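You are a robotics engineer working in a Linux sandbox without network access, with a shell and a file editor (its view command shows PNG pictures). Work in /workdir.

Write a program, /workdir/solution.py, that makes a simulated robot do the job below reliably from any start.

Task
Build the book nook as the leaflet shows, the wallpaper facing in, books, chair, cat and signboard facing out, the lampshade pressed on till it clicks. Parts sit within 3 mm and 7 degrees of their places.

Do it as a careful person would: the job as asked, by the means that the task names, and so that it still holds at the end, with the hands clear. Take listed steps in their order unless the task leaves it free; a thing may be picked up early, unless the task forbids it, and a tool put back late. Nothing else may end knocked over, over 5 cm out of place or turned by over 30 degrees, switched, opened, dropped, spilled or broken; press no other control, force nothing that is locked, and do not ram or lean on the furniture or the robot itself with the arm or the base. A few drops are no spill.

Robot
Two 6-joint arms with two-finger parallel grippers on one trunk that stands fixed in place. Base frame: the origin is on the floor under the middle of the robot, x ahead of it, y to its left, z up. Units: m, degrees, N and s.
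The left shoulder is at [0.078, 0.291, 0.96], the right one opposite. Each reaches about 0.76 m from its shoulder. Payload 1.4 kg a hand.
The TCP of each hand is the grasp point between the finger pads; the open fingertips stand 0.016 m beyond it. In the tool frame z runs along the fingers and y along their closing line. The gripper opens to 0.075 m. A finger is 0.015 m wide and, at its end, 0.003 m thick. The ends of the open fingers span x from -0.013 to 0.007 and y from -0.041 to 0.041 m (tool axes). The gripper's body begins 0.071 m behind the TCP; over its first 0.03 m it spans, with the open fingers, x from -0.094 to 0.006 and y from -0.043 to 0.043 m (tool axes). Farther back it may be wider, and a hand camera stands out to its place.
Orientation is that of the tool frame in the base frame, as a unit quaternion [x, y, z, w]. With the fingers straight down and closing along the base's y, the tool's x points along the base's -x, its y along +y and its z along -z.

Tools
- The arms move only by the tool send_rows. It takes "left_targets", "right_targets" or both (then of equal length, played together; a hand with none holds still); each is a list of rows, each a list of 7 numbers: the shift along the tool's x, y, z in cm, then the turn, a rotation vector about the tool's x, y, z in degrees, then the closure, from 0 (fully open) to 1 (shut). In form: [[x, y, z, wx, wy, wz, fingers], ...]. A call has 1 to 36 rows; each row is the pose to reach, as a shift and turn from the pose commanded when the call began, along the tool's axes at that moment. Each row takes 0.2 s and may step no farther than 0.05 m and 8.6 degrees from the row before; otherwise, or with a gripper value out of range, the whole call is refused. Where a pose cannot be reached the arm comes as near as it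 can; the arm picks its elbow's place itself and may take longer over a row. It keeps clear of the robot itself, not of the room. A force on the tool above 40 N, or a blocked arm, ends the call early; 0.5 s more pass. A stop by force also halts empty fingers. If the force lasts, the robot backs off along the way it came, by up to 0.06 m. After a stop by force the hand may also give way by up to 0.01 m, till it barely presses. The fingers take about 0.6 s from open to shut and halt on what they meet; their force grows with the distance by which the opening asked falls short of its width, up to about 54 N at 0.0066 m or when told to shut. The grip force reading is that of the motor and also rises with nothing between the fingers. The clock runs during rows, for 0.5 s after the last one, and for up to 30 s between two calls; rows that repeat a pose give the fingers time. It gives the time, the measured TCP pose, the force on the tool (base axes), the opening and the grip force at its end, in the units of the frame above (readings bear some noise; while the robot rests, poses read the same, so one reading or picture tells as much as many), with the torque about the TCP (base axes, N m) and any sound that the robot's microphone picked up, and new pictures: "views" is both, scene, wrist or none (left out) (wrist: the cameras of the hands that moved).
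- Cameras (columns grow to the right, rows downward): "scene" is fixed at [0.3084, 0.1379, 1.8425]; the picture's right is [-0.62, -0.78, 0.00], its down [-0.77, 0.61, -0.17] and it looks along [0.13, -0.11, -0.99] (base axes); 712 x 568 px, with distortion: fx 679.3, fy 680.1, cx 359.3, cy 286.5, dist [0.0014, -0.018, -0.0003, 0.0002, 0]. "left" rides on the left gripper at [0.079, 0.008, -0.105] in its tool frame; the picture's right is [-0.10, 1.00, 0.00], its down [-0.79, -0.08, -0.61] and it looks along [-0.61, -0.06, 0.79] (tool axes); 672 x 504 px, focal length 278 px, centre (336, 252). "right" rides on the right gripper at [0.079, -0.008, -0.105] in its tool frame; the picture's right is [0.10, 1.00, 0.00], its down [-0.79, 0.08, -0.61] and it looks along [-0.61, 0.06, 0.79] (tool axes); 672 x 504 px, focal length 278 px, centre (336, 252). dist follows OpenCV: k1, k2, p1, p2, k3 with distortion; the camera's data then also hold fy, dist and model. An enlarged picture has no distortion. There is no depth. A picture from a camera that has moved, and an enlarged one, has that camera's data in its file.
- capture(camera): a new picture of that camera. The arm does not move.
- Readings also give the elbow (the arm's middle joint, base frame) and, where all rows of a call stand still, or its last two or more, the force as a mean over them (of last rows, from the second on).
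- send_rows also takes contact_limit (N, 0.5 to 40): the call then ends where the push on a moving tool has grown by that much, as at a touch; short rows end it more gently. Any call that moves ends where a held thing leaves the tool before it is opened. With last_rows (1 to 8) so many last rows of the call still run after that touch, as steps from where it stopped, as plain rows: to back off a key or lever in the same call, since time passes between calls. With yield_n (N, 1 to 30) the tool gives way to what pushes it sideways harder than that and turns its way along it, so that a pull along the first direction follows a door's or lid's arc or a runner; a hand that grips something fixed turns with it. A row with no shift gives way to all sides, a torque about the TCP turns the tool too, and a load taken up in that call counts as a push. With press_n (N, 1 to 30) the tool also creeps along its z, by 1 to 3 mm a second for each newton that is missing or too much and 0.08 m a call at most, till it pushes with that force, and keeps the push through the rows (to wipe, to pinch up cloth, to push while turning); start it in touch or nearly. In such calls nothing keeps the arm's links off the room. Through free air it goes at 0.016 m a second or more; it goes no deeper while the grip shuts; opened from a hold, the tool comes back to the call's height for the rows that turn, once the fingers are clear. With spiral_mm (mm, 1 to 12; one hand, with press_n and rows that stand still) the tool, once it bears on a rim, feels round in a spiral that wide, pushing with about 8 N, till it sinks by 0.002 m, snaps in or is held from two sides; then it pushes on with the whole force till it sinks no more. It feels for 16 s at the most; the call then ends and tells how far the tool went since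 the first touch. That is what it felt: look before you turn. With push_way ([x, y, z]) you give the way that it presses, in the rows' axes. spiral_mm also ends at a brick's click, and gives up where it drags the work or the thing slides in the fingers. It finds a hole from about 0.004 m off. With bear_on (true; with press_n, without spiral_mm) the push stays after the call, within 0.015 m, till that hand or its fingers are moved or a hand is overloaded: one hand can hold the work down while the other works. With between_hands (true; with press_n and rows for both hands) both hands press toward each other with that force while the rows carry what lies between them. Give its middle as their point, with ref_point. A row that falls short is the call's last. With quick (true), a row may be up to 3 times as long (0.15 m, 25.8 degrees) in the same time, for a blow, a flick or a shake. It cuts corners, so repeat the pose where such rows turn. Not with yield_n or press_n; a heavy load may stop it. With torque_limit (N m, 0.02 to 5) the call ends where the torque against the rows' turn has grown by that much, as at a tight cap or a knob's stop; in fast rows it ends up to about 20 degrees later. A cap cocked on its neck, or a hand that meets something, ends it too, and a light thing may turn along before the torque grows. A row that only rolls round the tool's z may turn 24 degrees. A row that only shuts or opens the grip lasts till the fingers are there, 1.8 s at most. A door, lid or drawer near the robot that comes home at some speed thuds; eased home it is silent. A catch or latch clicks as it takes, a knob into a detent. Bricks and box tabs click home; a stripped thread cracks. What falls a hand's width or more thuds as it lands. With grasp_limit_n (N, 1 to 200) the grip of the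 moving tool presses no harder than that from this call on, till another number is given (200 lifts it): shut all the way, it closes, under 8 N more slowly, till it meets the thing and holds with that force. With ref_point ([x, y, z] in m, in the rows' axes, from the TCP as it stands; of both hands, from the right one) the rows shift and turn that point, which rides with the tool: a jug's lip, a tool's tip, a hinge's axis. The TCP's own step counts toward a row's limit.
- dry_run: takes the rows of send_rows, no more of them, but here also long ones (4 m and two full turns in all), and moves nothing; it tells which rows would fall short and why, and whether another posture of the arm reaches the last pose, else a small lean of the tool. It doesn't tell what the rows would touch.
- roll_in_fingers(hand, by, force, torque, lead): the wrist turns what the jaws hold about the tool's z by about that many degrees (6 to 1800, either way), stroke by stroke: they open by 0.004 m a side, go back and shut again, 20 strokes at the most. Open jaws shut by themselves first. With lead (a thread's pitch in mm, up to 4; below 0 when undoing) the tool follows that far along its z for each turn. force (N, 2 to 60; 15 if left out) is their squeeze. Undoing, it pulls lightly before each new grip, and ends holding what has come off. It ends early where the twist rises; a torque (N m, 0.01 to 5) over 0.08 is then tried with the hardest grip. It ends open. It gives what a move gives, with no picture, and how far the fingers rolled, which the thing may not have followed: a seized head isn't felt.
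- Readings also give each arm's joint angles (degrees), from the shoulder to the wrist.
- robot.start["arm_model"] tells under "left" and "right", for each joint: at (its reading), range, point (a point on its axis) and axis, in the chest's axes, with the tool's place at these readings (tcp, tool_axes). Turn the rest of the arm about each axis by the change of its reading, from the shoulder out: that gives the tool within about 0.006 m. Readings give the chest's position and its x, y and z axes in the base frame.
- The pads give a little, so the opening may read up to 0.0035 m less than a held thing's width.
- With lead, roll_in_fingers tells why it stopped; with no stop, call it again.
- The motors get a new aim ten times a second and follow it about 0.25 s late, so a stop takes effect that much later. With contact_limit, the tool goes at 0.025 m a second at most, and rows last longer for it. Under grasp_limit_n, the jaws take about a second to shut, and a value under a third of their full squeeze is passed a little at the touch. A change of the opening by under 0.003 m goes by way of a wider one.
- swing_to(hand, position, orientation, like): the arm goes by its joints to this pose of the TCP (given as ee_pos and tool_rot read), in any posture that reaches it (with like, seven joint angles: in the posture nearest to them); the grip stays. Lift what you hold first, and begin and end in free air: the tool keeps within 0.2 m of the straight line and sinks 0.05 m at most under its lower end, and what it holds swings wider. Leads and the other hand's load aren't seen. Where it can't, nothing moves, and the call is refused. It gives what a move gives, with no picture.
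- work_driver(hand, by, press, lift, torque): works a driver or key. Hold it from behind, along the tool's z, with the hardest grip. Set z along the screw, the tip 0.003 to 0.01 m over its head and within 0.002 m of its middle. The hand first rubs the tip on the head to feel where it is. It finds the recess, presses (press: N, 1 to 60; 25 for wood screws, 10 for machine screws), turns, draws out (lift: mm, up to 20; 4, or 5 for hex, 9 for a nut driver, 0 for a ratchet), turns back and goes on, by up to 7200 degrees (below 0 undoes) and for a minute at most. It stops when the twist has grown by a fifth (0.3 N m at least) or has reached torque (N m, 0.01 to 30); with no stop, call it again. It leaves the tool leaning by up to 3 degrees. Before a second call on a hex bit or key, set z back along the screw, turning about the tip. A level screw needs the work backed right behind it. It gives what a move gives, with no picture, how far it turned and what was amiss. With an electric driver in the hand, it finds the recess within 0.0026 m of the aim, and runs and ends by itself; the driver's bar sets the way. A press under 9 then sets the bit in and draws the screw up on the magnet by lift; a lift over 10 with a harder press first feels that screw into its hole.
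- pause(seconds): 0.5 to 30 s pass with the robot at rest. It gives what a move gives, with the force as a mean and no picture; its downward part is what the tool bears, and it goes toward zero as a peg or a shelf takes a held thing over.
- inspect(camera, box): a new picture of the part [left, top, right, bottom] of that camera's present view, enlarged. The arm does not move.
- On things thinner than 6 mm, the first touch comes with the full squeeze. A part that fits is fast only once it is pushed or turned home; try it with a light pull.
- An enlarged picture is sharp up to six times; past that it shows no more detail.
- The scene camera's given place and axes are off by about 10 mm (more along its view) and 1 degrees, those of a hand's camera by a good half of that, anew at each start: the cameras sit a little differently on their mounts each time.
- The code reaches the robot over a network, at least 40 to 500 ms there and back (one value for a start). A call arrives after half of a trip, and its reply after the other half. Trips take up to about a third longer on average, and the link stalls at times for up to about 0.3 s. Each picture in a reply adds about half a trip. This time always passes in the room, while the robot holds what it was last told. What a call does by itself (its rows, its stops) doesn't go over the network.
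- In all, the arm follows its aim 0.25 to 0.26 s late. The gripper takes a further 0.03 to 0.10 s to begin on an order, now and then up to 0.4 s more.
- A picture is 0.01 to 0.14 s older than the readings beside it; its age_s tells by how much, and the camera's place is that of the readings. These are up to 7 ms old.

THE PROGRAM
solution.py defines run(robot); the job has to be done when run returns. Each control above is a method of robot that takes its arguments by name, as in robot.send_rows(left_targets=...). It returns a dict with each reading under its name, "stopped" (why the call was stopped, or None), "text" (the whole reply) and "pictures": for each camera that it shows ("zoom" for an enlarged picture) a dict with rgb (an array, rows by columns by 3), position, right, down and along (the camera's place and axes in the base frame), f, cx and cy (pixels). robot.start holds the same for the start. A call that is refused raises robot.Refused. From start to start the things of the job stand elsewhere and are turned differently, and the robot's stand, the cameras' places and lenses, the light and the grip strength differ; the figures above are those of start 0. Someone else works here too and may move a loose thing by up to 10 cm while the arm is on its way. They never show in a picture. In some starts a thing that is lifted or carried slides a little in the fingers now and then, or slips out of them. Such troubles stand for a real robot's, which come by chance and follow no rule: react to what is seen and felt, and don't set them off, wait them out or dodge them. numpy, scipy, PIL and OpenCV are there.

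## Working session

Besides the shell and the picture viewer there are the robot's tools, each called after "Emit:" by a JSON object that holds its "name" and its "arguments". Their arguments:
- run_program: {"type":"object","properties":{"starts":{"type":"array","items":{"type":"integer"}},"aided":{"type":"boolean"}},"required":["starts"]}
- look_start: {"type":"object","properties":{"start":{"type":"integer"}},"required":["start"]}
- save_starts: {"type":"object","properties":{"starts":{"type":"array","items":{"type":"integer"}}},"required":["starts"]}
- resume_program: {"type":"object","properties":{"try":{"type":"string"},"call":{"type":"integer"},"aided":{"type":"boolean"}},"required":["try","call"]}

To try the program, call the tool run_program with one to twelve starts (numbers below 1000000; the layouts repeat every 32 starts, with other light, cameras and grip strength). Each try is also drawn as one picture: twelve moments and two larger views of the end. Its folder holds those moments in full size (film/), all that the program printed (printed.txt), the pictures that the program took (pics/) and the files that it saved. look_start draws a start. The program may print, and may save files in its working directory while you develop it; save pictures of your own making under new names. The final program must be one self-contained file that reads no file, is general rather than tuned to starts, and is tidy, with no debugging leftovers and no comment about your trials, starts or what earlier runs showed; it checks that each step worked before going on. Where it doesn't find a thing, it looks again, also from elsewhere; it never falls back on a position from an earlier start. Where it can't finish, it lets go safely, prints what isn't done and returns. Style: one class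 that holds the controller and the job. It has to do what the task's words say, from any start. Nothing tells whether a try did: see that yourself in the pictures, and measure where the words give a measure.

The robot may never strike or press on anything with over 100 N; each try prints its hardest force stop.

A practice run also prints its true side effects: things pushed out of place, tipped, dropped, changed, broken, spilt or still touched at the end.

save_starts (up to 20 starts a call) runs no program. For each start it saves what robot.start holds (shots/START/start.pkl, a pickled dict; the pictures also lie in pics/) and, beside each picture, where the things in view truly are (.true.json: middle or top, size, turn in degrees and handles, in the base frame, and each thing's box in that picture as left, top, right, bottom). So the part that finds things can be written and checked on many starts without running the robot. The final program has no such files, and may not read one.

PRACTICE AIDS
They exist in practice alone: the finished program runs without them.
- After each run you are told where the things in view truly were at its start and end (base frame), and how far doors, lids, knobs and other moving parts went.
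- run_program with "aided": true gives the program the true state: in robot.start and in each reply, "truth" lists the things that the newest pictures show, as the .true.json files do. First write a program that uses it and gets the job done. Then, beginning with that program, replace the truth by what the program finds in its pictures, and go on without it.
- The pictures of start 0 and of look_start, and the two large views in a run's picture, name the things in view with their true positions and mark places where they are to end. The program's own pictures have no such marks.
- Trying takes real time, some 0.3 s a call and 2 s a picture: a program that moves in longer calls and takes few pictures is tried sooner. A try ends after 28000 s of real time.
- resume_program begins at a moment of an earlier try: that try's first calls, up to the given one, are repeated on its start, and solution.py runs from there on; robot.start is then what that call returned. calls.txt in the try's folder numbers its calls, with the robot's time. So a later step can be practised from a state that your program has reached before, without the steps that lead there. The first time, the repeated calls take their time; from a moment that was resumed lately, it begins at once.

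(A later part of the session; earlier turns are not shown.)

```bash
cd /workdir; sed -n 430,820p src/job.py
```

```text
    def nook(self, part, site):
        """The nook as it will stand at this site when a part's turn comes."""
        return [Body(self.floor.shape, site)] + [Body(one.shape, site @ (one.relative if one.seated else one.kind.seat))
                                                 for one in self.parts[:self.parts.index(part)]]

    def outlook(self, part, site):
        """All that will stand about when a part's turn comes."""
        return self.nook(part, site) + self.bodies([self.floor] + self.parts[:self.parts.index(part) + 1])

    def hold_costs(self, part, at, others, taking=True, reach=True):
        """For each arm and each hold, how hard it is to take the part at this pose or to put it there."""
        kind, tools = part.kind, at @ part.kind.holds
        costs = np.where(kind.square | taking, kind.costs / 2 + (kind.skews + part.mishaps) * taking, np.inf)
        if reach:
            costs += [reach_costs(arm, at, kind.holds, LIFT if taking else kind.way_in) for arm in self.arms]
        some = np.isfinite(costs).any(0)
        gaps = np.minimum(kind.spans[some] + 2 * (SLACK if taking else SLACK - MM), OPEN)
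        costs[:, some] += room_costs(self.arms[0], tools[some], gaps, others, Body(part.shape, at))[0]
        return costs

    def take_cost(self, part):
        return self.hold_costs(part, part.pose, self.bodies([part])).min()

    def transfer(self, part, at, skewed=False):
        """The cost, the arm and the hold of the best way to take a part to this pose."""
        kind = part.kind
        costs = self.hold_costs(part, part.pose, self.bodies([part])) + np.where(kind.square | skewed, 0, np.inf)
        costs += kind.by_family(self.hold_costs(part, at, self.bodies([part]), False))[:, kind.families]
        side, k = np.unravel_index(np.argmin(costs), costs.shape)
        return costs[side, k], self.arms[side], k

    def reach_table(self, kind, places, some, path=LIFT):
        """For each arm, each of these places of a part and some of its holds, the cost of reaching it."""
        costs = np.full((2, len(places), len(kind.holds)), np.inf, np.float32)
        for first in range(0, len(places), 100):
            batch = slice(first, first + 100)
            costs[:, batch, some] = [reach_costs(arm, places[batch, None], kind.holds[some], path) for arm in self.arms]
        return costs

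    def slide_costs(self, handle, goals, others):
        """For each arm, goal and hold, how hard it is to slide a thing there. A skewed hold squares it as the fingers shut."""
        kind = handle.kind
        there = kind.by_family(self.reach_table(kind, goals, kind.square))[..., kind.families]
        return self.hold_costs(handle, handle.pose, others)[:, None] + there

    def lane(self, board, goal):
        """The floor plate or a rack at some places on its way to this pose."""
        return [Body(board.shape, blend(board.pose, goal, share)) for share in np.linspace(0, 1, 6)]

    def in_lane(self, site):
        """The things that are in the way if the floor plate is slid to this site."""
        outlines = [footprint(body) for body in self.lane(self.floor, site)]
        return [thing for thing in self.things.values() if thing is not self.floor and not thing.parent
                for outline in [footprint(thing.body)] if math.dist(outline.mean(0), site[:2, 3]) < 0.45
                and any(distance_between(outline, one) < margin * MM for one, margin in zip(outlines[1:], (5, 7, 7, 7, 14)))]

    def berths(self, homeward, others):
        """The wall rack's pose and those to which it can be slid among these bodies, or back to its place; and the costs."""
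        rack, handle, steps = self.rack, self.things["clock wall"], range(-36, 37, 12)
        if homeward:
            berths = around(self.home, steps, steps, range(-24, 25, 8))
            berths = berths[np.linalg.norm(berths[:, :2, 3] - self.home[:2, 3], axis=1) < 39 * MM]
        else:
            berths = around(rack.pose, range(-120, 61, 20), range(-90, 240, 30), range(-105, 106, 15))
        room = Room([body for body in others if body.name not in [one.name for one in self.with_load(rack)]])
        least = min(4 * MM, room.clearance(rack.pose[None], rack.kind.cloud)[0])
        on_mat = inside(self.mat, corners_at(berths, rack.shape)).min(1) > -10 * MM
        ways = np.array([to_vector(inv(rack.pose) @ berth) for berth in berths[on_mat]]).reshape(-1, 6)
        ways = ways[drag_costs(ways) < np.inf]
        for share in np.linspace(1, 0, 8, endpoint=False):
            ways = ways[room.clearance(rack.pose @ from_vectors(share * ways), rack.kind.cloud) >= least]
        ways = np.r_[np.zeros((1, 6)), ways]
        berths = rack.pose @ from_vectors(ways)
        grasps = self.slide_costs(handle, berths @ handle.relative, [body for body in others if body.name != handle.name]).min((0, 2))
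        costs = DETOUR + grasps + drag_costs(ways) + np.linalg.norm(ways * (10, 10, 0, 0, 0, 1.5), axis=1)
        costs[0] = 5 * DETOUR if homeward and is_off(rack.pose, self.home, 44, 26) else 0
        return berths[costs < np.inf], costs[costs < np.inf]

    def wall_costs(self, wall, berths, puts):
        """For each site and each berth of the rack, how hard it is to reach a wall with a hold that will do for its seat."""
        kind = wall.kind
        takes = kind.by_family(self.reach_table(kind, berths @ wall.relative, slice(None)) + kind.costs / 2 + kind.skews)
        return np.minimum([(takes + put[:, None]).min((0, 2)) for put in puts.swapaxes(0, 1)], 10 * DETOUR)

    def handles(self):
        """What the floor plate can be slid by: its bare pegs, or else the low parts that sit on it without turning."""
        load = self.with_load(self.floor)
        return [part for part in load if part.name in ("armchair", "railing") and part.seated] if load[1:] else load

    def haul(self, board, handles, goal):
        """The cost, the arm and the hold of the best way to slide a board to this pose, and the handle."""
        options = []
        for handle in handles:
            kind, there = handle.kind, goal @ inv(board.pose) @ handle.pose
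            room = kind.by_family(self.hold_costs(handle, there, self.bodies(self.with_load(board)), False, False))
            costs = self.slide_costs(handle, there[None], self.bodies([handle]))[:, 0]
            costs += np.minimum(room[:, kind.families] - kind.costs / 2, 5 * DETOUR).clip(0)
            side, k = np.unravel_index(np.argmin(costs), costs.shape)
            options.append((costs[side, k], self.arms[side], k, handle))
        return min(options, key=lambda option: option[0])

    def seat_costs(self, part, sites, urgent):
        """For each arm, site and family of holds, how hard it is to mount a part. For a plate the nook may yet be moved."""
        kind, here = part.kind, self.floor.pose
        reach = 2 * self.reach_table(kind, sites @ kind.seat, kind.coarse, kind.way_in)
        reach = np.minimum(reach, 3 * DETOUR if part.name in RACKED and not urgent else np.inf)
        return kind.by_family(reach + self.hold_costs(part, here @ kind.seat, self.nook(part, here), False, False)[:, None])

    def choose_site(self):
        """Where to build on, so that each part can be taken to its seat with reach to spare and few things have to be moved."""
        here, todo, handles = self.floor.pose, [part for part in self.parts if not part.seated], self.handles()
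        sites = around(upright(0, 0, here[2, 3], yaw_of(here)), range(370, 520, 20), range(-80, 190, 25),
                       (0, -12, 12, -28, 28, -45, 45, -65, 65, -90, 90, -120, 120))
        sites = np.r_[[here], sites[inside(self.mat, corners_at(sites, self.floor.shape)).min(1) > -3 * MM]]
        slides = np.min([self.slide_costs(handle, sites @ inv(here) @ handle.pose, self.bodies([handle])).min((0, 2))
                         for handle in handles], 0, initial=2 * DETOUR if self.floor in handles else np.inf)
        totals = 5 + slides + [np.linalg.norm(to_vector(inv(here) @ site) * (10, 10, 0, 0, 0, 2)) for site in sites]
        totals[0], puts = 0, {part: np.maximum(*[self.seat_costs(part, shift(x * MM) @ sites, part is todo[0]) for x in (0, 10)])
                              for part in todo}
        small, walls = (self.with_load(self.things[rack])[1:] for rack in ("small rack", "wall rack"))
        movable, batches = self.with_load(self.floor) + self.with_load(self.rack), [some for some in (walls[:-1], walls[-1:]) if some]

        def estimate(part):
            takes = part.kind.by_family(self.hold_costs(part, part.pose, self.bodies([part] + movable)))
            takes = np.minimum(takes, np.inf if part.name in RACKED else DETOUR)
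            return np.minimum((takes[:, None] + puts[part]).min((0, 2)), 10 * DETOUR)

        def among_all(part, site):
            """What a plate from the small rack costs among all things, with the nook standing at this site."""
            gone = self.in_lane(site) + [self.floor] + self.parts[:self.parts.index(part) + 1]
            others = self.nook(part, site) + self.bodies(gone)
            costs = self.hold_costs(part, part.pose, others) + self.hold_costs(part, site @ part.kind.seat, others, False)
            return min(costs.min(), 10 * DETOUR)

        rough = {part: estimate(part) for part in todo if part not in walls}
        for batch in batches:
            berths, costs = self.berths(walls[-1] in batch, self.bodies([self.floor] + self.parts[:self.parts.index(walls[0])]))
            rough[batch[0]] = (costs + sum(self.wall_costs(wall, berths, puts[wall]) for wall in batch)).min(1)
        return sites[cheapest(
            totals + sum(rough.values()),
            lambda k: sum(0.7 * DETOUR if thing in self.parts else np.inf for thing in self.in_lane(sites[k]) if k),
            lambda k: sum(max(among_all(part, sites[k]) - rough[part][k], 0) for part in small),
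            lambda k: max(self.haul(self.floor, handles, sites[k])[0] - slides[k] - DETOUR, 0) if k and self.floor not in handles else 0,
            lambda k: sum(max(self.choose_berth(wall, sites[k], 2, wall is todo[0])[0] - rough[wall][k], 0) for wall, *_ in batches))]

    def choose_berth(self, first, site, tries=8, urgent=False):
        """The cost and the pose to slide the wall rack to, so that this part can be had, and the walls that come next."""
        *walls, clock = self.with_load(self.rack)[1:]
        walls, inverse = [clock] if first is clock else walls, inv(self.rack.pose)
        berths, costs = self.berths(first is clock, self.outlook(first, site) + [first.body] if first in walls else self.bodies())
        puts = {wall: self.seat_costs(wall, site[None], urgent and wall is first) for wall in walls}

        def exact(part, k):
            motions = {one.name: berths[k] @ inverse for one in self.with_load(self.rack)}
            *others, body = [Body(body.shape, motions.get(body.name, np.eye(4)) @ body.pose)
                             for body in (self.outlook(part, site) if part in walls else self.bodies([part])) + [part.body]]
            takes = self.hold_costs(part, body.pose, others) + np.where(part.kind.square | bool(k or part is not clock), 0, np.inf)
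            return min((part.kind.by_family(takes)[:, None] + puts.get(part, 0)).min(), 10 * DETOUR if part is first else 5 * DETOUR)

        rough = costs + (first in walls) * sum(self.wall_costs(wall, berths, puts[wall])[0] for wall in walls)
        order, tried = list(np.argsort(rough)), []
        while order and len(tried) < tries:
            k = order[0]
            tried.append((costs[k] + sum(exact(part, k) for part in (walls if first in walls else [first])), berths[k]))
            order = [i for i in order[1:] if rough[i] < min(cost for cost, _ in tried)
                     and (not i * k or is_off(berths[i], berths[k], *((45, 25) if first in walls else (15, 10))))]
        return min(tried, key=lambda entry: entry[0])

    def spots(self, part):
        """Free places on the table for a part, with a cost for those that are far, tight or before a far part."""
        kind, yaws = part.kind, np.arange(0, 360 / part.kind.symmetry, 30) if part.kind.symmetry else [0]
        spots = np.array([upright(x, y, TABLE_Z - kind.shape.low[2], yaw * RAD) for x in np.arange(0.28, 0.64, 0.03)
                          for y in np.arange(-0.5, 0.72, 0.03) for yaw in yaws])
        spots = spots[inside(self.mat, corners_at(spots, kind.shape)).min(1) > 12 * MM]
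        kept_free = [body for board, goal in ((self.floor, self.site), (self.rack, self.home), (self.rack, self.berth))
                     if board.known for body in self.lane(board, goal)]
        free = Room(self.bodies([part]) + kept_free).clearance(spots, kind.cloud * (1, 1, 0))
        spots, free = spots[free > 17 * MM], free[free > 17 * MM]
        costs = 2 * np.linalg.norm(spots[:, :3, 3] - part.pose[:3, 3], axis=1) + 40 * (MARGINS[-1] - free)
        for one, arm in itertools.product(self.parts, self.arms):
            if one is not part and not one.parent and one.known and 0.56 < math.dist(one.pose[:2, 3], arm.base[:2]) < 0.72:
                out = unit(one.pose[:2, 3] - arm.base[:2])
                along, across = ((one.pose[:2, 3] - spots[:, :2, 3]) @ np.c_[out, out[::-1] * (1, -1)]).T
                costs += 3 * ((along > 0) & (along < 0.19) & (np.abs(across) < 0.06 + kind.shape.high[0]))
        return spots, costs

    def choose_spot(self, part):
        """The cost and the pose of a spot to which a part can be taken now, and from there to its seat later."""
        kind, (spots, extra) = part.kind, self.spots(part)
        now, later = self.bodies([part]), self.outlook(part, self.site)
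        takes = kind.by_family(self.hold_costs(part, part.pose, now))
        puts = kind.by_family(self.hold_costs(part, self.site @ kind.seat, later, False))

        def total(first, second):
            return (takes[:, None] + first).min((0, 2)) + (puts[:, None] + second).min((0, 2))

        table = kind.by_family(self.reach_table(kind, spots, kind.coarse))
        rough, best = total(table, table) + extra, (np.inf, None)
        for k in np.argsort(rough)[:40]:
            if rough[k] + 1 < best[0]:
                first, second = (kind.by_family(self.hold_costs(part, spots[k], others, False))[:, None] for others in (now, later))
                best = min(best, (total(first, second)[0] + extra[k], spots[k]), key=lambda entry: entry[0])
        return best

    def easiest(self, arm, places, extra=0.0):
        """The number of the place at which the held part, as it lies in the hand, is easiest to put."""
        tools = places @ inv(arm.load.relative)
        costs = reach_costs(arm, places, inv(arm.load.relative)) + extra
        some = np.argsort(costs)[:60]
        gaps = np.full(len(some), round(arm.gap + 2 * SLACK - MM, 3))
        return some[np.argmin(costs[some] + np.minimum(room_costs(arm, tools[some], gaps, self.bodies([arm.load]))[0], 20))]

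    # ------------------------------------------------------------ moving

    def hand_cloud(self, arm, gap):
        cloud = [finger_cloud(round(gap, 3)), palm_cloud(round(gap, 3))]
        if arm.load:
            cloud.append(apply(arm.load.relative, arm.load.kind.cloud))
        return np.concatenate(cloud)

    def push(self, arm, thing, stations, point=(0, 0, 0), step=0.003, **manner):
        """Takes a held thing through poses, each with a force at a point of the thing."""
        stations = [(at @ inv(thing.relative), force) for at, force in stations]
        self.press(arm, stations, apply(thing.relative, point), step, **manner)

    def travel(self, arm, target, gap=None):
        """Takes the hand and its load to a pose in free air; the other arm makes room, unless it holds something."""
        self.park(*[other for other in self.free_arms() if other is not arm])
        self.move(arm, state_of(target, arm), gap)

    def way(self, arm, goal, gap):
        cloud = self.hand_cloud(arm, max(gap or 0, arm.gap))
        return find_way(arm, Room(self.obstacles(arm), TABLE_Z), cloud, state_of(arm.pose, arm), goal)

    def move(self, arm, goal, gap=None):
        if arm.adrift:
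            self.swing(arm, arm.forward(arm.angles + arm.lag))
        way = self.way(arm, goal, gap)
        if way is None:
            raise Trouble(f"there is no free way for the {arm.side} hand")
        self.follow(arm, way, None if gap is None else 1 - gap / OPEN)

    def park(self, *arms):
        for arm in arms:
            if not arm.parked:
                self.move(arm, arm.rest)

    # ------------------------------------------------------------ handling

    def glance(self, arm, thing, *wider):
        """Finds a thing anew from close by, and first the rack or floor plate on which it stands."""
        view = self.picture(arm, self.outline(arm, thing), 90 if thing.parent else 40)
        if thing.parent:
            self.see(arm, view, thing.parent, *wider)
        return self.see(arm, view, thing, *([PLAY] if thing.parent else wider))

    def sight(self, arm, thing):
        if not self.glance(arm, thing, spread(5, 0, 0, 4 * bool((thing.parent or thing).kind.symmetry))):
            raise Trouble(f"the {thing.name} is not where it was", thing.parent or thing)

    def see_held(self, arm, view, part):
        """Finds a part in the fingers, where it may have slid. Of a wall, which shows edge-on, only the give can be told."""
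        turning = bool(part.kind.symmetry)
        if part.name.endswith("wall"):
            part.loosen(part.in_grip(0.05, 0.15, 0.05, 0.25, 0.08, 0.25))
            return self.see(arm, view, part, part.in_grip(0.1, 0.6, 0.1, 1.2, 0.1, 1.2))
        part.loosen(spread(0.1, 0.1, 0.2, 0.1 * turning))
        sliding = part.in_grip(0.8, 0.4, 0.8, 2, 6, 2)
        return self.see(arm, view, part, np.c_[sliding, spread(0, 2.5, 0, 0), spread(0, 0, 0, 3 * turning)])

    def look(self, arm, part):
        """Finds the part in the hand, the board under it and what it is to stand on, all in one view."""
        view = self.picture(arm, self.outline(arm, part), 90)
        board = self.things[RACKED[part.name][0]] if self.leaving else self.floor
        if not self.see(arm, view, board, spread(4, 0, 0, 2), spread(20, 0, 0, 6)):
            raise Trouble(f"the {board.name} is not where it was", board)
        for name in part.kind.on:
            if not name.endswith("wall"):
                self.see(arm, view, self.things[name], PLAY)
        return self.see_held(arm, view, part)

    def watch(self, part):
        """Has the other hand find out from before or behind how a part lies in the fingers."""
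        other = self.face(part)
        if other:
            view = self.picture(other, self.outline(other, part, self.floor), 25)
            self.see(other, view, self.floor, spread(4, 0, 0, 2))
            part.loosen(part.in_grip(1.5, 0.2, 1.5, 0.3, 2, 0.3))
            self.see(other, view, part, part.in_grip(6, 0.5, 6, 1, 12, 1), enough=0.5)
            self.park(other)

    def rise(self, tool, thing):
        """How far the hand must go up from a pose in which it holds a thing for the fingers to clear it."""
        return max(apply(thing.pose, thing.shape.corners)[:, 2].max() - apply(tool, FINGER_END)[:, 2].min(), 0) + 13 * MM

    def take(self, arm, thing, k):
        """Grips a thing with one of its holds."""
        kind, grip, hold, side = thing.kind, thing.kind.grips[k], thing.kind.holds[k], self.arms.index(arm)
        planned, narrow = thing.pose @ hold, min(kind.spans[k] + 2 * SLACK, OPEN)
        free = room_costs(arm, planned[None], np.array([narrow]), self.bodies([thing]))[1][0]
        thing.mishaps[side, k] += 1
        self.travel(arm, shift(z=self.rise(planned, thing)) @ planned, min(narrow + np.clip(free - 4 * MM, 0, 8 * MM), OPEN))
        self.sight(arm, thing)
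        if math.dist(planned[:3, 3], (thing.pose @ hold)[:3, 3]) > 8 * MM:
            raise Trouble(f"the {thing.name} has moved")
        self.go(arm, thing.pose @ hold)
        self.glance(arm, thing)
        if math.dist(arm.pose[:3, 3], (thing.pose @ hold)[:3, 3]) > 2 * MM:
            self.go(arm, thing.pose @ hold)
        if thing is self.floor:
            self.press(arm, [(thing.pose @ hold, 2)], TIP, 0.003)
        self.set_gap(arm, 0)
        if not max(grip.width - 5 * MM, 1.5 * MM) < arm.gap < max(grip.width, kind.spans[k]) + 4 * MM:
            self.set_gap(arm, narrow)
            self.go(arm, shift(z=self.rise(arm.pose, thing)) @ arm.pose)
            raise Trouble(f"the fingers missed the {thing.name}")
        arm.load, arm.held_gap, thing.seated = thing, min(arm.gap, grip.width), False
        thing.hand_over(arm)
        self.square_up(arm, thing, grip)

    def square_up(self, arm, thing, grip):
        """Allows for the fingers having centred and turned a thing. A skewed hand may have turned it only partly."""
        axis = np.cross(thing.relative[:3, :3] @ turn(2, grip.heading * RAD)[:3, 1], (0, 1, 0))
        point, before = apply(thing.relative, grip.point), thing.local
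        thing.loosen(thing.in_grip(0.4 + abs(grip.skew) / 12, 0.8, 0.4, 0.9, 0.5 if thing.name in RACKED else 1.1,
                                   0.9 + abs(grip.skew) / 17))
        options = [shift(point[0], 0, point[2]) @ from_vector(np.r_[0, 0, 0, share * math.asin(np.linalg.norm(axis)) * unit(axis)])
                   @ shift(*-point) @ before for share in np.linspace(1, 0, 1 + abs(grip.skew) // 6)]
        view, supports = self.picture(arm, self.outline(arm, thing), 60) if grip.skew else None, []
        for thing.local in options:
            supports.append(view and self.fit(arm, view, thing).support)
        thing.local = options[np.argmax(supports)]

    def lift(self, arm, part):
        self.go(arm, shift(z=24 * MM) @ arm.pose)
        self.see_held(arm, self.picture(arm, self.outline(arm, part), 20), part)

    def let_go(self, arm, parent):
        """Opens the hand without a jolt and takes it up and clear."""
        thing, arm.load = arm.load, None
        thing.hand_over(parent)
        self.set_gap(arm, arm.gap + 2 * SLACK)
        self.go(arm, shift(z=self.rise(arm.pose, thing)) @ arm.pose)

    def set_down(self, arm, spots, costs):
        """Stands the held part on the table, at the best of these spots."""
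        part = arm.load
        spots = (spots[:, None] @ part.kind.turns).reshape(-1, 4, 4)
        spot = spots[self.easiest(arm, spots, np.repeat(costs, len(part.kind.turns)))]
        self.travel(arm, shift(z=20 * MM) @ spot @ inv(part.relative))
        self.see_held(arm, self.picture(arm, self.outline(arm, part), 20), part)
        self.push(arm, part, [(spot, 0), (spot, 1.5)], step=0.005)
        self.relax(arm)
        self.let_go(arm, None)
        part.settle()
        self.sight(arm, part)

    def hindrance(self, part):
        """A loose part that had better be moved before this one is taken, if there is one."""
        near = [one for one in self.parts if one is not part and not one.parent
                and math.dist(one.pose[:3, 3], part.pose[:3, 3]) < 0.25]
        fixed = self.bodies([part] + near)
        costs = self.hold_costs(part, part.pose, fixed)
        some = np.isfinite(costs)
        extras = np.array([self.hold_costs(part, part.pose, fixed + [one.body])[some] - costs[some] for one in near])
        if extras.size:
            extras = extras[:, np.argmin(costs[some] + np.minimum(extras, 4).sum(0))]
            options = [(self.take_cost(one), k) for k, one in enumerate(near) if extras[k] > 4]
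            return near[min(options)[1]] if options else None

    def bring_out(self, part, waiting=()):
        """Takes a part to a handy spot; or first one of the parts that hinder that."""
        other = self.take_cost(part) > DETOUR and self.hindrance(part)
        if other and other not in waiting:
            return self.bring_out(other, [*waiting, part])
        self.stow(part, self.choose_spot(part)[1])

    def stow(self, part, spot):
        if spot is None:
            raise Trouble(f"the {part.name} is out of reach")
        _, arm, k = self.transfer(part, spot, skewed=True)
        self.take(arm, part, k)
        self.lift(arm, part)
        angles = np.array([0, -13, 13, -26, 26])
        self.set_down(arm, around(spot, [0], [0], angles), np.abs(angles) / 13)
        part.mishaps[:] = 0

    def slide(self, board, handles, goal):
        """Slides the floor plate or a rack toward a pose, as far as one grip goes, by a handle that stands on it."""
        for goal in [blend(board.pose, goal, share) for share in (1, 0.8, 0.6, 0.4)]:
            cost, arm, k, handle = self.haul(board, handles, goal)
```

```bash
cd /workdir; sed -n 820,1200p src/job.py
```

```text
            cost, arm, k, handle = self.haul(board, handles, goal)
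            if cost < np.inf:
                break
        self.slides, place, seated = self.slides + 1, handle.relative, handle.seated
        if cost == np.inf:
            raise Trouble(f"the {board.name} is out of reach")
        self.take(arm, handle, k)
        if handle is not board:
            board.put(arm, handle.relative @ inv(place), spread(2, 1, 1, 1))
        try:
            self.drag(arm, board, goal)
        finally:
            board.hand_over(None)
            if handle is not board:
                handle.put(board, place, spread(0.4, 0.2, 1, 0.3))
            board.settle()
            self.let_go(arm, None if handle is board else board)
        handle.mishaps[:] = 0
        self.sight(arm, board)
        if seated:
            self.approve(arm, handle)

    def drag(self, arm, board, goal):
        """Draws a held board to a pose in stages, as long as its handle stays upright."""
        start, way = board.pose, to_vector(inv(board.pose) @ goal)
        stages = math.ceil(max(np.linalg.norm(way[:3]) / 0.045, abs(way[5]) / (18 * RAD), 1))
        for stage in range(1, stages + 3):
            self.push(arm, board, [(board.pose, 1), (blend(start, goal, min(stage / stages, 1)), 1)], step=0.006)
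            self.relax(arm)
            board.loosen(spread(2, 1, 1.5, 2))
            view = self.picture(arm, self.outline(arm, board, arm.load))
            if not all(self.see(arm, view, thing, spread(15, 0, 4, 8)) for thing in dict.fromkeys((board, arm.load))):
                return
            if not is_off(board.pose, goal, 5, 3) or tilt_of(arm.load.pose) > 5 * RAD:
                return

    # ------------------------------------------------------------ mounting

    def above(self, arm, place, height):
        """The held part's pose at a height on its way down to a place."""
        return arm.descent(place @ inv(arm.load.relative), place[:3, 3])(height) @ place

    def line_up(self, arm, part, place, height):
        """Brings the held part to a height above a place, coming down anew until it is close enough."""
        for attempt in range(3):
            if attempt:
                self.go(arm, self.above(arm, place(), height + 12 * MM) @ inv(part.relative))
            self.go(arm, self.above(arm, place(), height) @ inv(part.relative), 0.007)
            self.look(arm, part)
            miss = part.pose[:3, 3] - place()[:3, 3]
            if np.linalg.norm(miss[:2]) < 1.8 * MM and miss[2] > height - 3 * MM:
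                return

    def onto_pegs(self, arm, part, seat):
        """Lowers a part over its pegs."""
        self.line_up(arm, part, seat, (PEG + 5) * MM)
        self.push(arm, part, [(self.above(arm, seat(), (PEG + 1.5) * MM), 0), (seat(), 0), (seat(), 3)])

    def into_slots(self, arm, part, seat):
        """Sets a plate down aslant just short of its slots, draws it across ever harder till it drops in, and rights it."""
        side, foot = part.kind.outward, (0, 0, -TAB * MM)

        def at(*where):
            return seat() @ slanted(side, *where)

        def push(*stations, **manner):
            self.push(arm, part, stations, foot, 1.2 * MM, **manner)
            return apply(inv(seat()) @ part.pose, foot) * (1, side, 1) - foot

        self.line_up(arm, part, lambda: at(-2, TAB, 6), 5 * MM)
        push((self.above(arm, at(-2, TAB, 6), 1.5 * MM), 0), (at(-2, 8, 6), 1))
        across = side * seat()[:3, 1]
        for pull, swing in zip((0.7, 1.4, 2.1, 2.8, 3.5), itertools.cycle((2, -2))):
            if push((at(2, 8, 6, swing), pull * across - 1.5 * UP), yielding=across, onward=True)[1] > 6 * MM:
                return
            if push((at(2, 6, 6, -swing), 0.5 * across - 2.5 * UP), onward=True)[2] < 6.3 * MM:
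                push((at(2, 1, 0, 1), 2), (at(0, 0, -0.5), 4), (at(0, 0, 0), 4), onward=True)
                return

    def onto_tabs(self, arm, part, seat):
        """Draws the low end of a slanting beam inward over one wall's tab, and then the other end over the other's.

        Outward the walls tip along with the beam. The one that leans more comes first, and is righted on the way.
        """
        wall = max(map(self.things.get, part.kind.on), key=lambda wall: wall.leaning)
        side, out = np.sign(apply(inv(seat()), wall.pose[:3, 3])[0]), max(wall.leaning, 0) / MM

        def at(inward, height, slant):
            tab = apply(inv(seat()) @ wall.pose, (0, -wall.leaning, WALL * MM))[0]
            return seat() @ shift(tab - side * inward * MM, 0, height * MM) @ turn(1, side * slant * RAD) @ shift(-side * 75 * MM)

        self.line_up(arm, part, lambda: at(-out - 3, 8, 4), 5 * MM)
        self.push(arm, part, [(at(-out - 3, 5, 4), 1), (at(5, 4, 4), 1.5), (at(3, 2, 3), 1.5)], (side * 75 * MM, 0, 0), 1.2 * MM)
        for _ in range(3):
            self.push(arm, part, [(at(3, 2, 3.5), 0.5), (at(3, 2, 1), 1.5), (at(-6, 2, 0), 2), (at(2, 0, 0), 3), (at(0, 0, 0), 4)],
                      (-side * 25 * MM, 0, 0), 0.8 * MM)
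            first, second = apply(inv(seat()) @ part.pose, [(side * 75 * MM, 0, 0), (-side * 75 * MM, 0, 0)])[:, 2]
            if first > 6 * MM or second < 4 * MM:
                return

    def click(self, arm):
        """Presses the lampshade harder and harder till it clicks, and tells whether it has."""
        seat = self.shade.pose
        if not self.clicked:
            for force in (8, 12, 16, 20):
                self.push(arm, self.shade, [(seat, force)])
                if self.clicked:
                    break
            self.relax(arm)
        return self.clicked

    def short_of(self, arm, part, seat):
        """How far the held part is from a seat: above it, or beside it as the hand's camera sees it."""
        miss, sight = part.pose[:3, 3] - seat[:3, 3], unit(part.pose[:3, 3] - arm.camera[:3, 3])
        return max(miss[2], 0.85 * np.linalg.norm(np.cross(miss, sight)))

    def insert(self, arm, part, seat):
        """Works the held part into a seat, trying again a little aside; tells whether it has gone in."""
        beam = part.name.endswith("beam")
        turned = part.kind.turns[self.easiest(arm, seat() @ part.kind.turns)]
        way = self.into_slots if part.name in RACKED else self.onto_tabs if beam else self.onto_pegs
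        before = shift(y=13 * MM * part.name.endswith("wall")) @ turned
        self.travel(arm, self.above(arm, seat() @ before, part.kind.depth + 17 * MM) @ inv(part.relative))
        seen = self.look(arm, part)
        for attempt, offset in enumerate((0, 0, 0, 1.5, -1.5, 0, 3, -3)):
            if (attempt in (2, 5) or not attempt and not seen) and not self.leaving:
                self.watch(part)
            aside = shift(*offset * MM * unit(arm.pose[:3, int(beam)] * (1, 1, 0)))
            way(arm, part, lambda: aside @ seat() @ turned)
            self.relax(arm)
            self.floor.loosen(spread(0.4, 0, 0, 0.2))
            for wall in self.wobbly(self.floor):
                wall.put(self.floor, wall.kind.seat @ turn(0, -wall.leaning / (WALL * MM)), PLAY)
            self.look(arm, part)
            if self.short_of(arm, part, seat()) < 0.3 * part.kind.depth + (0.2 * attempt + 2.4 * (part is self.shade)) * MM:
                if part is not self.shade or self.click(arm):
                    return True
            self.go(arm, shift(z=16 * MM) @ arm.pose)
        self.go(arm, self.above(arm, seat() @ before, part.kind.depth + 17 * MM) @ inv(part.relative))
        return False

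    def stands(self, part):
        """Whether a part can stand on the table by itself: no plate can, nor the shade once the lamp hangs on it."""
        return part.name not in RACKED and not (part is self.shade and self.clicked)

    def mount(self, arm, part):
        """Sets the held part into its seat and lets go of it. If it will not go in, it is put down to be taken anew."""
        if not self.insert(arm, part, lambda: self.seat(part)):
            if self.stands(part):
                self.unsure |= {part.name} & set(SIDED)
                self.put_aside(arm)
            raise Trouble(f"the {part.name} does not go into its seat")
        self.let_go(arm, self.floor)
        self.approve(arm, part)

    def put_back(self, arm):
        """Returns a held plate, which cannot stand on the table, to its slots in the rack."""
        if arm.load and arm.load.name in RACKED:
            name, x, y = RACKED[arm.load.name]
            rack, self.leaving = self.things[name], True
            if not (rack.known and self.insert(arm, arm.load, lambda: rack.pose @ shift(x * MM, y * MM))):
                raise Trouble(f"the {arm.load.name} does not go into its rack")
            self.let_go(arm, rack)

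    def put_aside(self, arm):
        if arm.load:
            spots, costs = self.spots(arm.load)
            lamp = arm.load.kind.seat[2, 3] if arm.load is self.shade and self.clicked else 0
            self.set_down(arm, shift(z=lamp) @ spots, costs)

    def right(self, wall):
        """Pushes the top of the leaning window wall upright with one finger; the other passes before the back beam."""
        kind, gap = wall.kind, 0.06
        tools = self.seat(wall) @ shift(y=(PLY / 2 + 1.2) * MM - gap / 2, z=4 * MM) @ kind.holds
        back = shift(*self.seat(wall)[:3, 1] * (wall.leaning + 4 * MM))
        costs = room_costs(self.arms[0], back @ tools, np.full(len(tools), gap), self.bodies([wall]))[0]
        costs = costs + kind.costs + [reach_costs(arm, back, tools) for arm in self.arms]
        side, k = np.unravel_index(np.argmin(costs), costs.shape)
        self.rightings += 1
        if costs[side, k] < np.inf:
            arm, hold = self.arms[side], inv(self.seat(wall)) @ tools[k]
            self.travel(arm, shift(z=self.rise(tools[k], wall) + 9 * MM) @ back @ tools[k], gap)
            self.sight(arm, wall)
            for place in (back, np.eye(4), back, shift(z=self.rise(tools[k], wall) + 9 * MM) @ back):
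                self.go(arm, place @ self.seat(wall) @ hold, 0.004)
            wall.loosen(PLAY)
            self.sight(arm, wall)

    def approve(self, arm, part):
        """Checks that a part has stayed in its seat, if need be in a second view from elsewhere."""
        free = bool(part.kind.symmetry)
        turned = min(part.kind.turns, key=lambda T: abs(yaw_of(inv(part.pose) @ self.seat(part) @ T)))
        for again in (False, True):
            part.put(self.floor, inv(self.floor.pose) @ self.seat(part) @ turned, spread(0.5, 0.15, 0.5, 0.8 * free + 0.05))
            arm = again and self.face(part) or arm
            view = self.picture(arm, self.outline(arm, part), 90)
            self.see(arm, view, self.floor, spread(4, 0, 0, 2))
            seen = self.see(arm, view, part, spread(3, 3, 5, 5 * free), enough=0.5)
            miss = to_vector(inv(self.floor.pose @ part.kind.seat @ turned) @ part.pose)
            part.seated = seen and np.linalg.norm(miss[:3]) < 2.5 * MM and np.linalg.norm(miss[3:5 + free]) < 5 * RAD
            if part.seated:
                for wall in [self.things[name] for name in part.kind.on if name.endswith("wall")]:
                    wall.put(self.floor, wall.kind.seat, spread(0.2, 0.1, 0.1, 0.1))
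                self.troubles = 0
                return
        raise Trouble(f"the {part.name} is not in its seat", None if seen else part)

    # ------------------------------------------------------------ the order of work

    def prepare(self):
        """One step toward having the floor plate in easy reach and all parts where they can be had later."""
        if self.site is None:
            self.home = self.rack.pose if self.home is None else self.home
            self.site = self.choose_site()
            self.berth = self.choose_berth(self.things["window wall"], self.site)[1]
        if is_off(self.floor.pose, self.site, 12, 6) and self.slides < MOST_SLIDES:
            options = [(*self.choose_spot(thing), thing) for thing in self.in_lane(self.site) if thing in self.parts]
            if not options:
                self.slide(self.floor, self.handles(), self.site)
                self.site = None if self.floor in self.handles() else self.site
                return None
            cost, spot, part = min(options, key=lambda option: option[0])
            if cost == np.inf:
                raise Trouble("there is no room for the floor plate")
            return self.stow(part, spot)
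        for part in self.parts:
            if not part.parent and self.hold_costs(part, part.pose, self.outlook(part, self.floor.pose)).min() > DETOUR:
                if self.take_cost(part) < DETOUR or self.hindrance(part):
                    return self.bring_out(part)
                if self.shift_rack(part):
                    return None
        self.ready = True

    def shift_rack(self, part):
        """Slides the wall rack if that makes this part easier to have, and tells whether it did."""
        if self.slides >= MOST_SLIDES:
            return False
        berth = self.choose_berth(part, self.site, 8 if part.parent else 60)[1]
        if not is_off(self.rack.pose, berth, 8, 5):
            return False
        self.slide(self.rack, [self.things["clock wall"]], berth)
        return True

    def shift_nook(self):
        """Plans to slide the half-built nook if that makes the next parts easier to mount, and tells whether it does."""
        if self.handles() and self.slides < MOST_SLIDES:
            self.site = self.choose_site()
            self.ready = not is_off(self.floor.pose, self.site, 12, 6)
        return not self.ready

    def askew(self):
        wall = self.things["window wall"]
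        return wall.seated and wall.leaning > 3.5 * MM and self.rightings < MOST_RIGHTINGS

    def step(self):
        """Does the next thing that has to be done."""
        part = next((part for part in self.parts if not part.seated), None)
        for one in [self.floor] + self.parts:
            if not one.known:
                raise Trouble(f"the {one.name} cannot be found")
        for arm in self.arms:
            if arm.load:
                keep_on = arm.load is part and self.ready and (self.troubles % 3 or not self.stands(part))
                return self.mount(arm, part) if keep_on else self.put_aside(arm)
        if self.askew():
            return self.right(self.things["window wall"])
        if self.unsure:
            return self.examine(self.things[min(self.unsure)])
        if not self.ready:
            return self.prepare()
        self.site = self.floor.pose
        cost, arm, k = self.transfer(part, self.seat(part))
        astray = part.name == "clock wall" and is_off(self.rack.pose, self.home, 44, 26)
        if part.parent is self.rack and (astray or cost > DETOUR) and self.shift_rack(part):
            return None
        if cost > DETOUR + 2 and not part.parent:
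            if self.take_cost(part) > DETOUR and self.hindrance(part):
                return self.bring_out(part)
            detour, spot = self.choose_spot(part)
            if detour + 3 < cost:
                return self.stow(part, spot)
        if cost > 2 * DETOUR and self.shift_nook():
            return None
        if cost == np.inf:
            raise Trouble(f"the {part.name} is out of reach")
        self.take(arm, part, k)
        self.lift(arm, part)
        self.mount(arm, part)

    def recover(self):
        """Backs off after a trouble and finds out how things stand."""
        for thing in self.lost:
            if thing.known:
                thing.hand_over(None)
        for arm in self.arms:
            arm.load = None if arm.load in self.lost else arm.load
            if not arm.parked:
                self.go(arm, shift(z=20 * MM) @ arm.pose)
        self.review()

    def work(self):
        """Goes on step by step till all parts sit, or till troubles keep coming with no headway."""
        troubled = False
        for _ in range(MOST_STEPS):
            if self.troubles > MOST_TROUBLES or all(part.seated for part in self.parts) and not self.askew():
                return
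            try:
                if troubled:
                    self.recover()
                troubled = False
                self.step()
            except self.setbacks as trouble:
                print("Trouble:", trouble)
                self.troubles, troubled = self.troubles + 1, True
                self.lost |= {getattr(trouble, "lost", None)} - {None}

    def finish(self):
        """Sets down what a hand still holds, takes both hands clear and tells how far the job has got."""
        for arm, action in itertools.product(self.arms, (self.put_back, self.put_aside, self.park)):
            arm.load = None if arm.load in self.lost else arm.load
            try:
                action(arm)
            except self.setbacks as trouble:
                print("Trouble:", trouble)
        left = [part.name for part in self.parts if not part.seated]
        print(f"Not done: {', '.join(left)}." if left else "The book nook is built.")

    def build(self):
        try:
            self.get_to_know()
            self.work()
        except self.setbacks as trouble:
            print("Trouble:", trouble)
        self.finish()


def run(robot):
    BookNook(robot).build()
```

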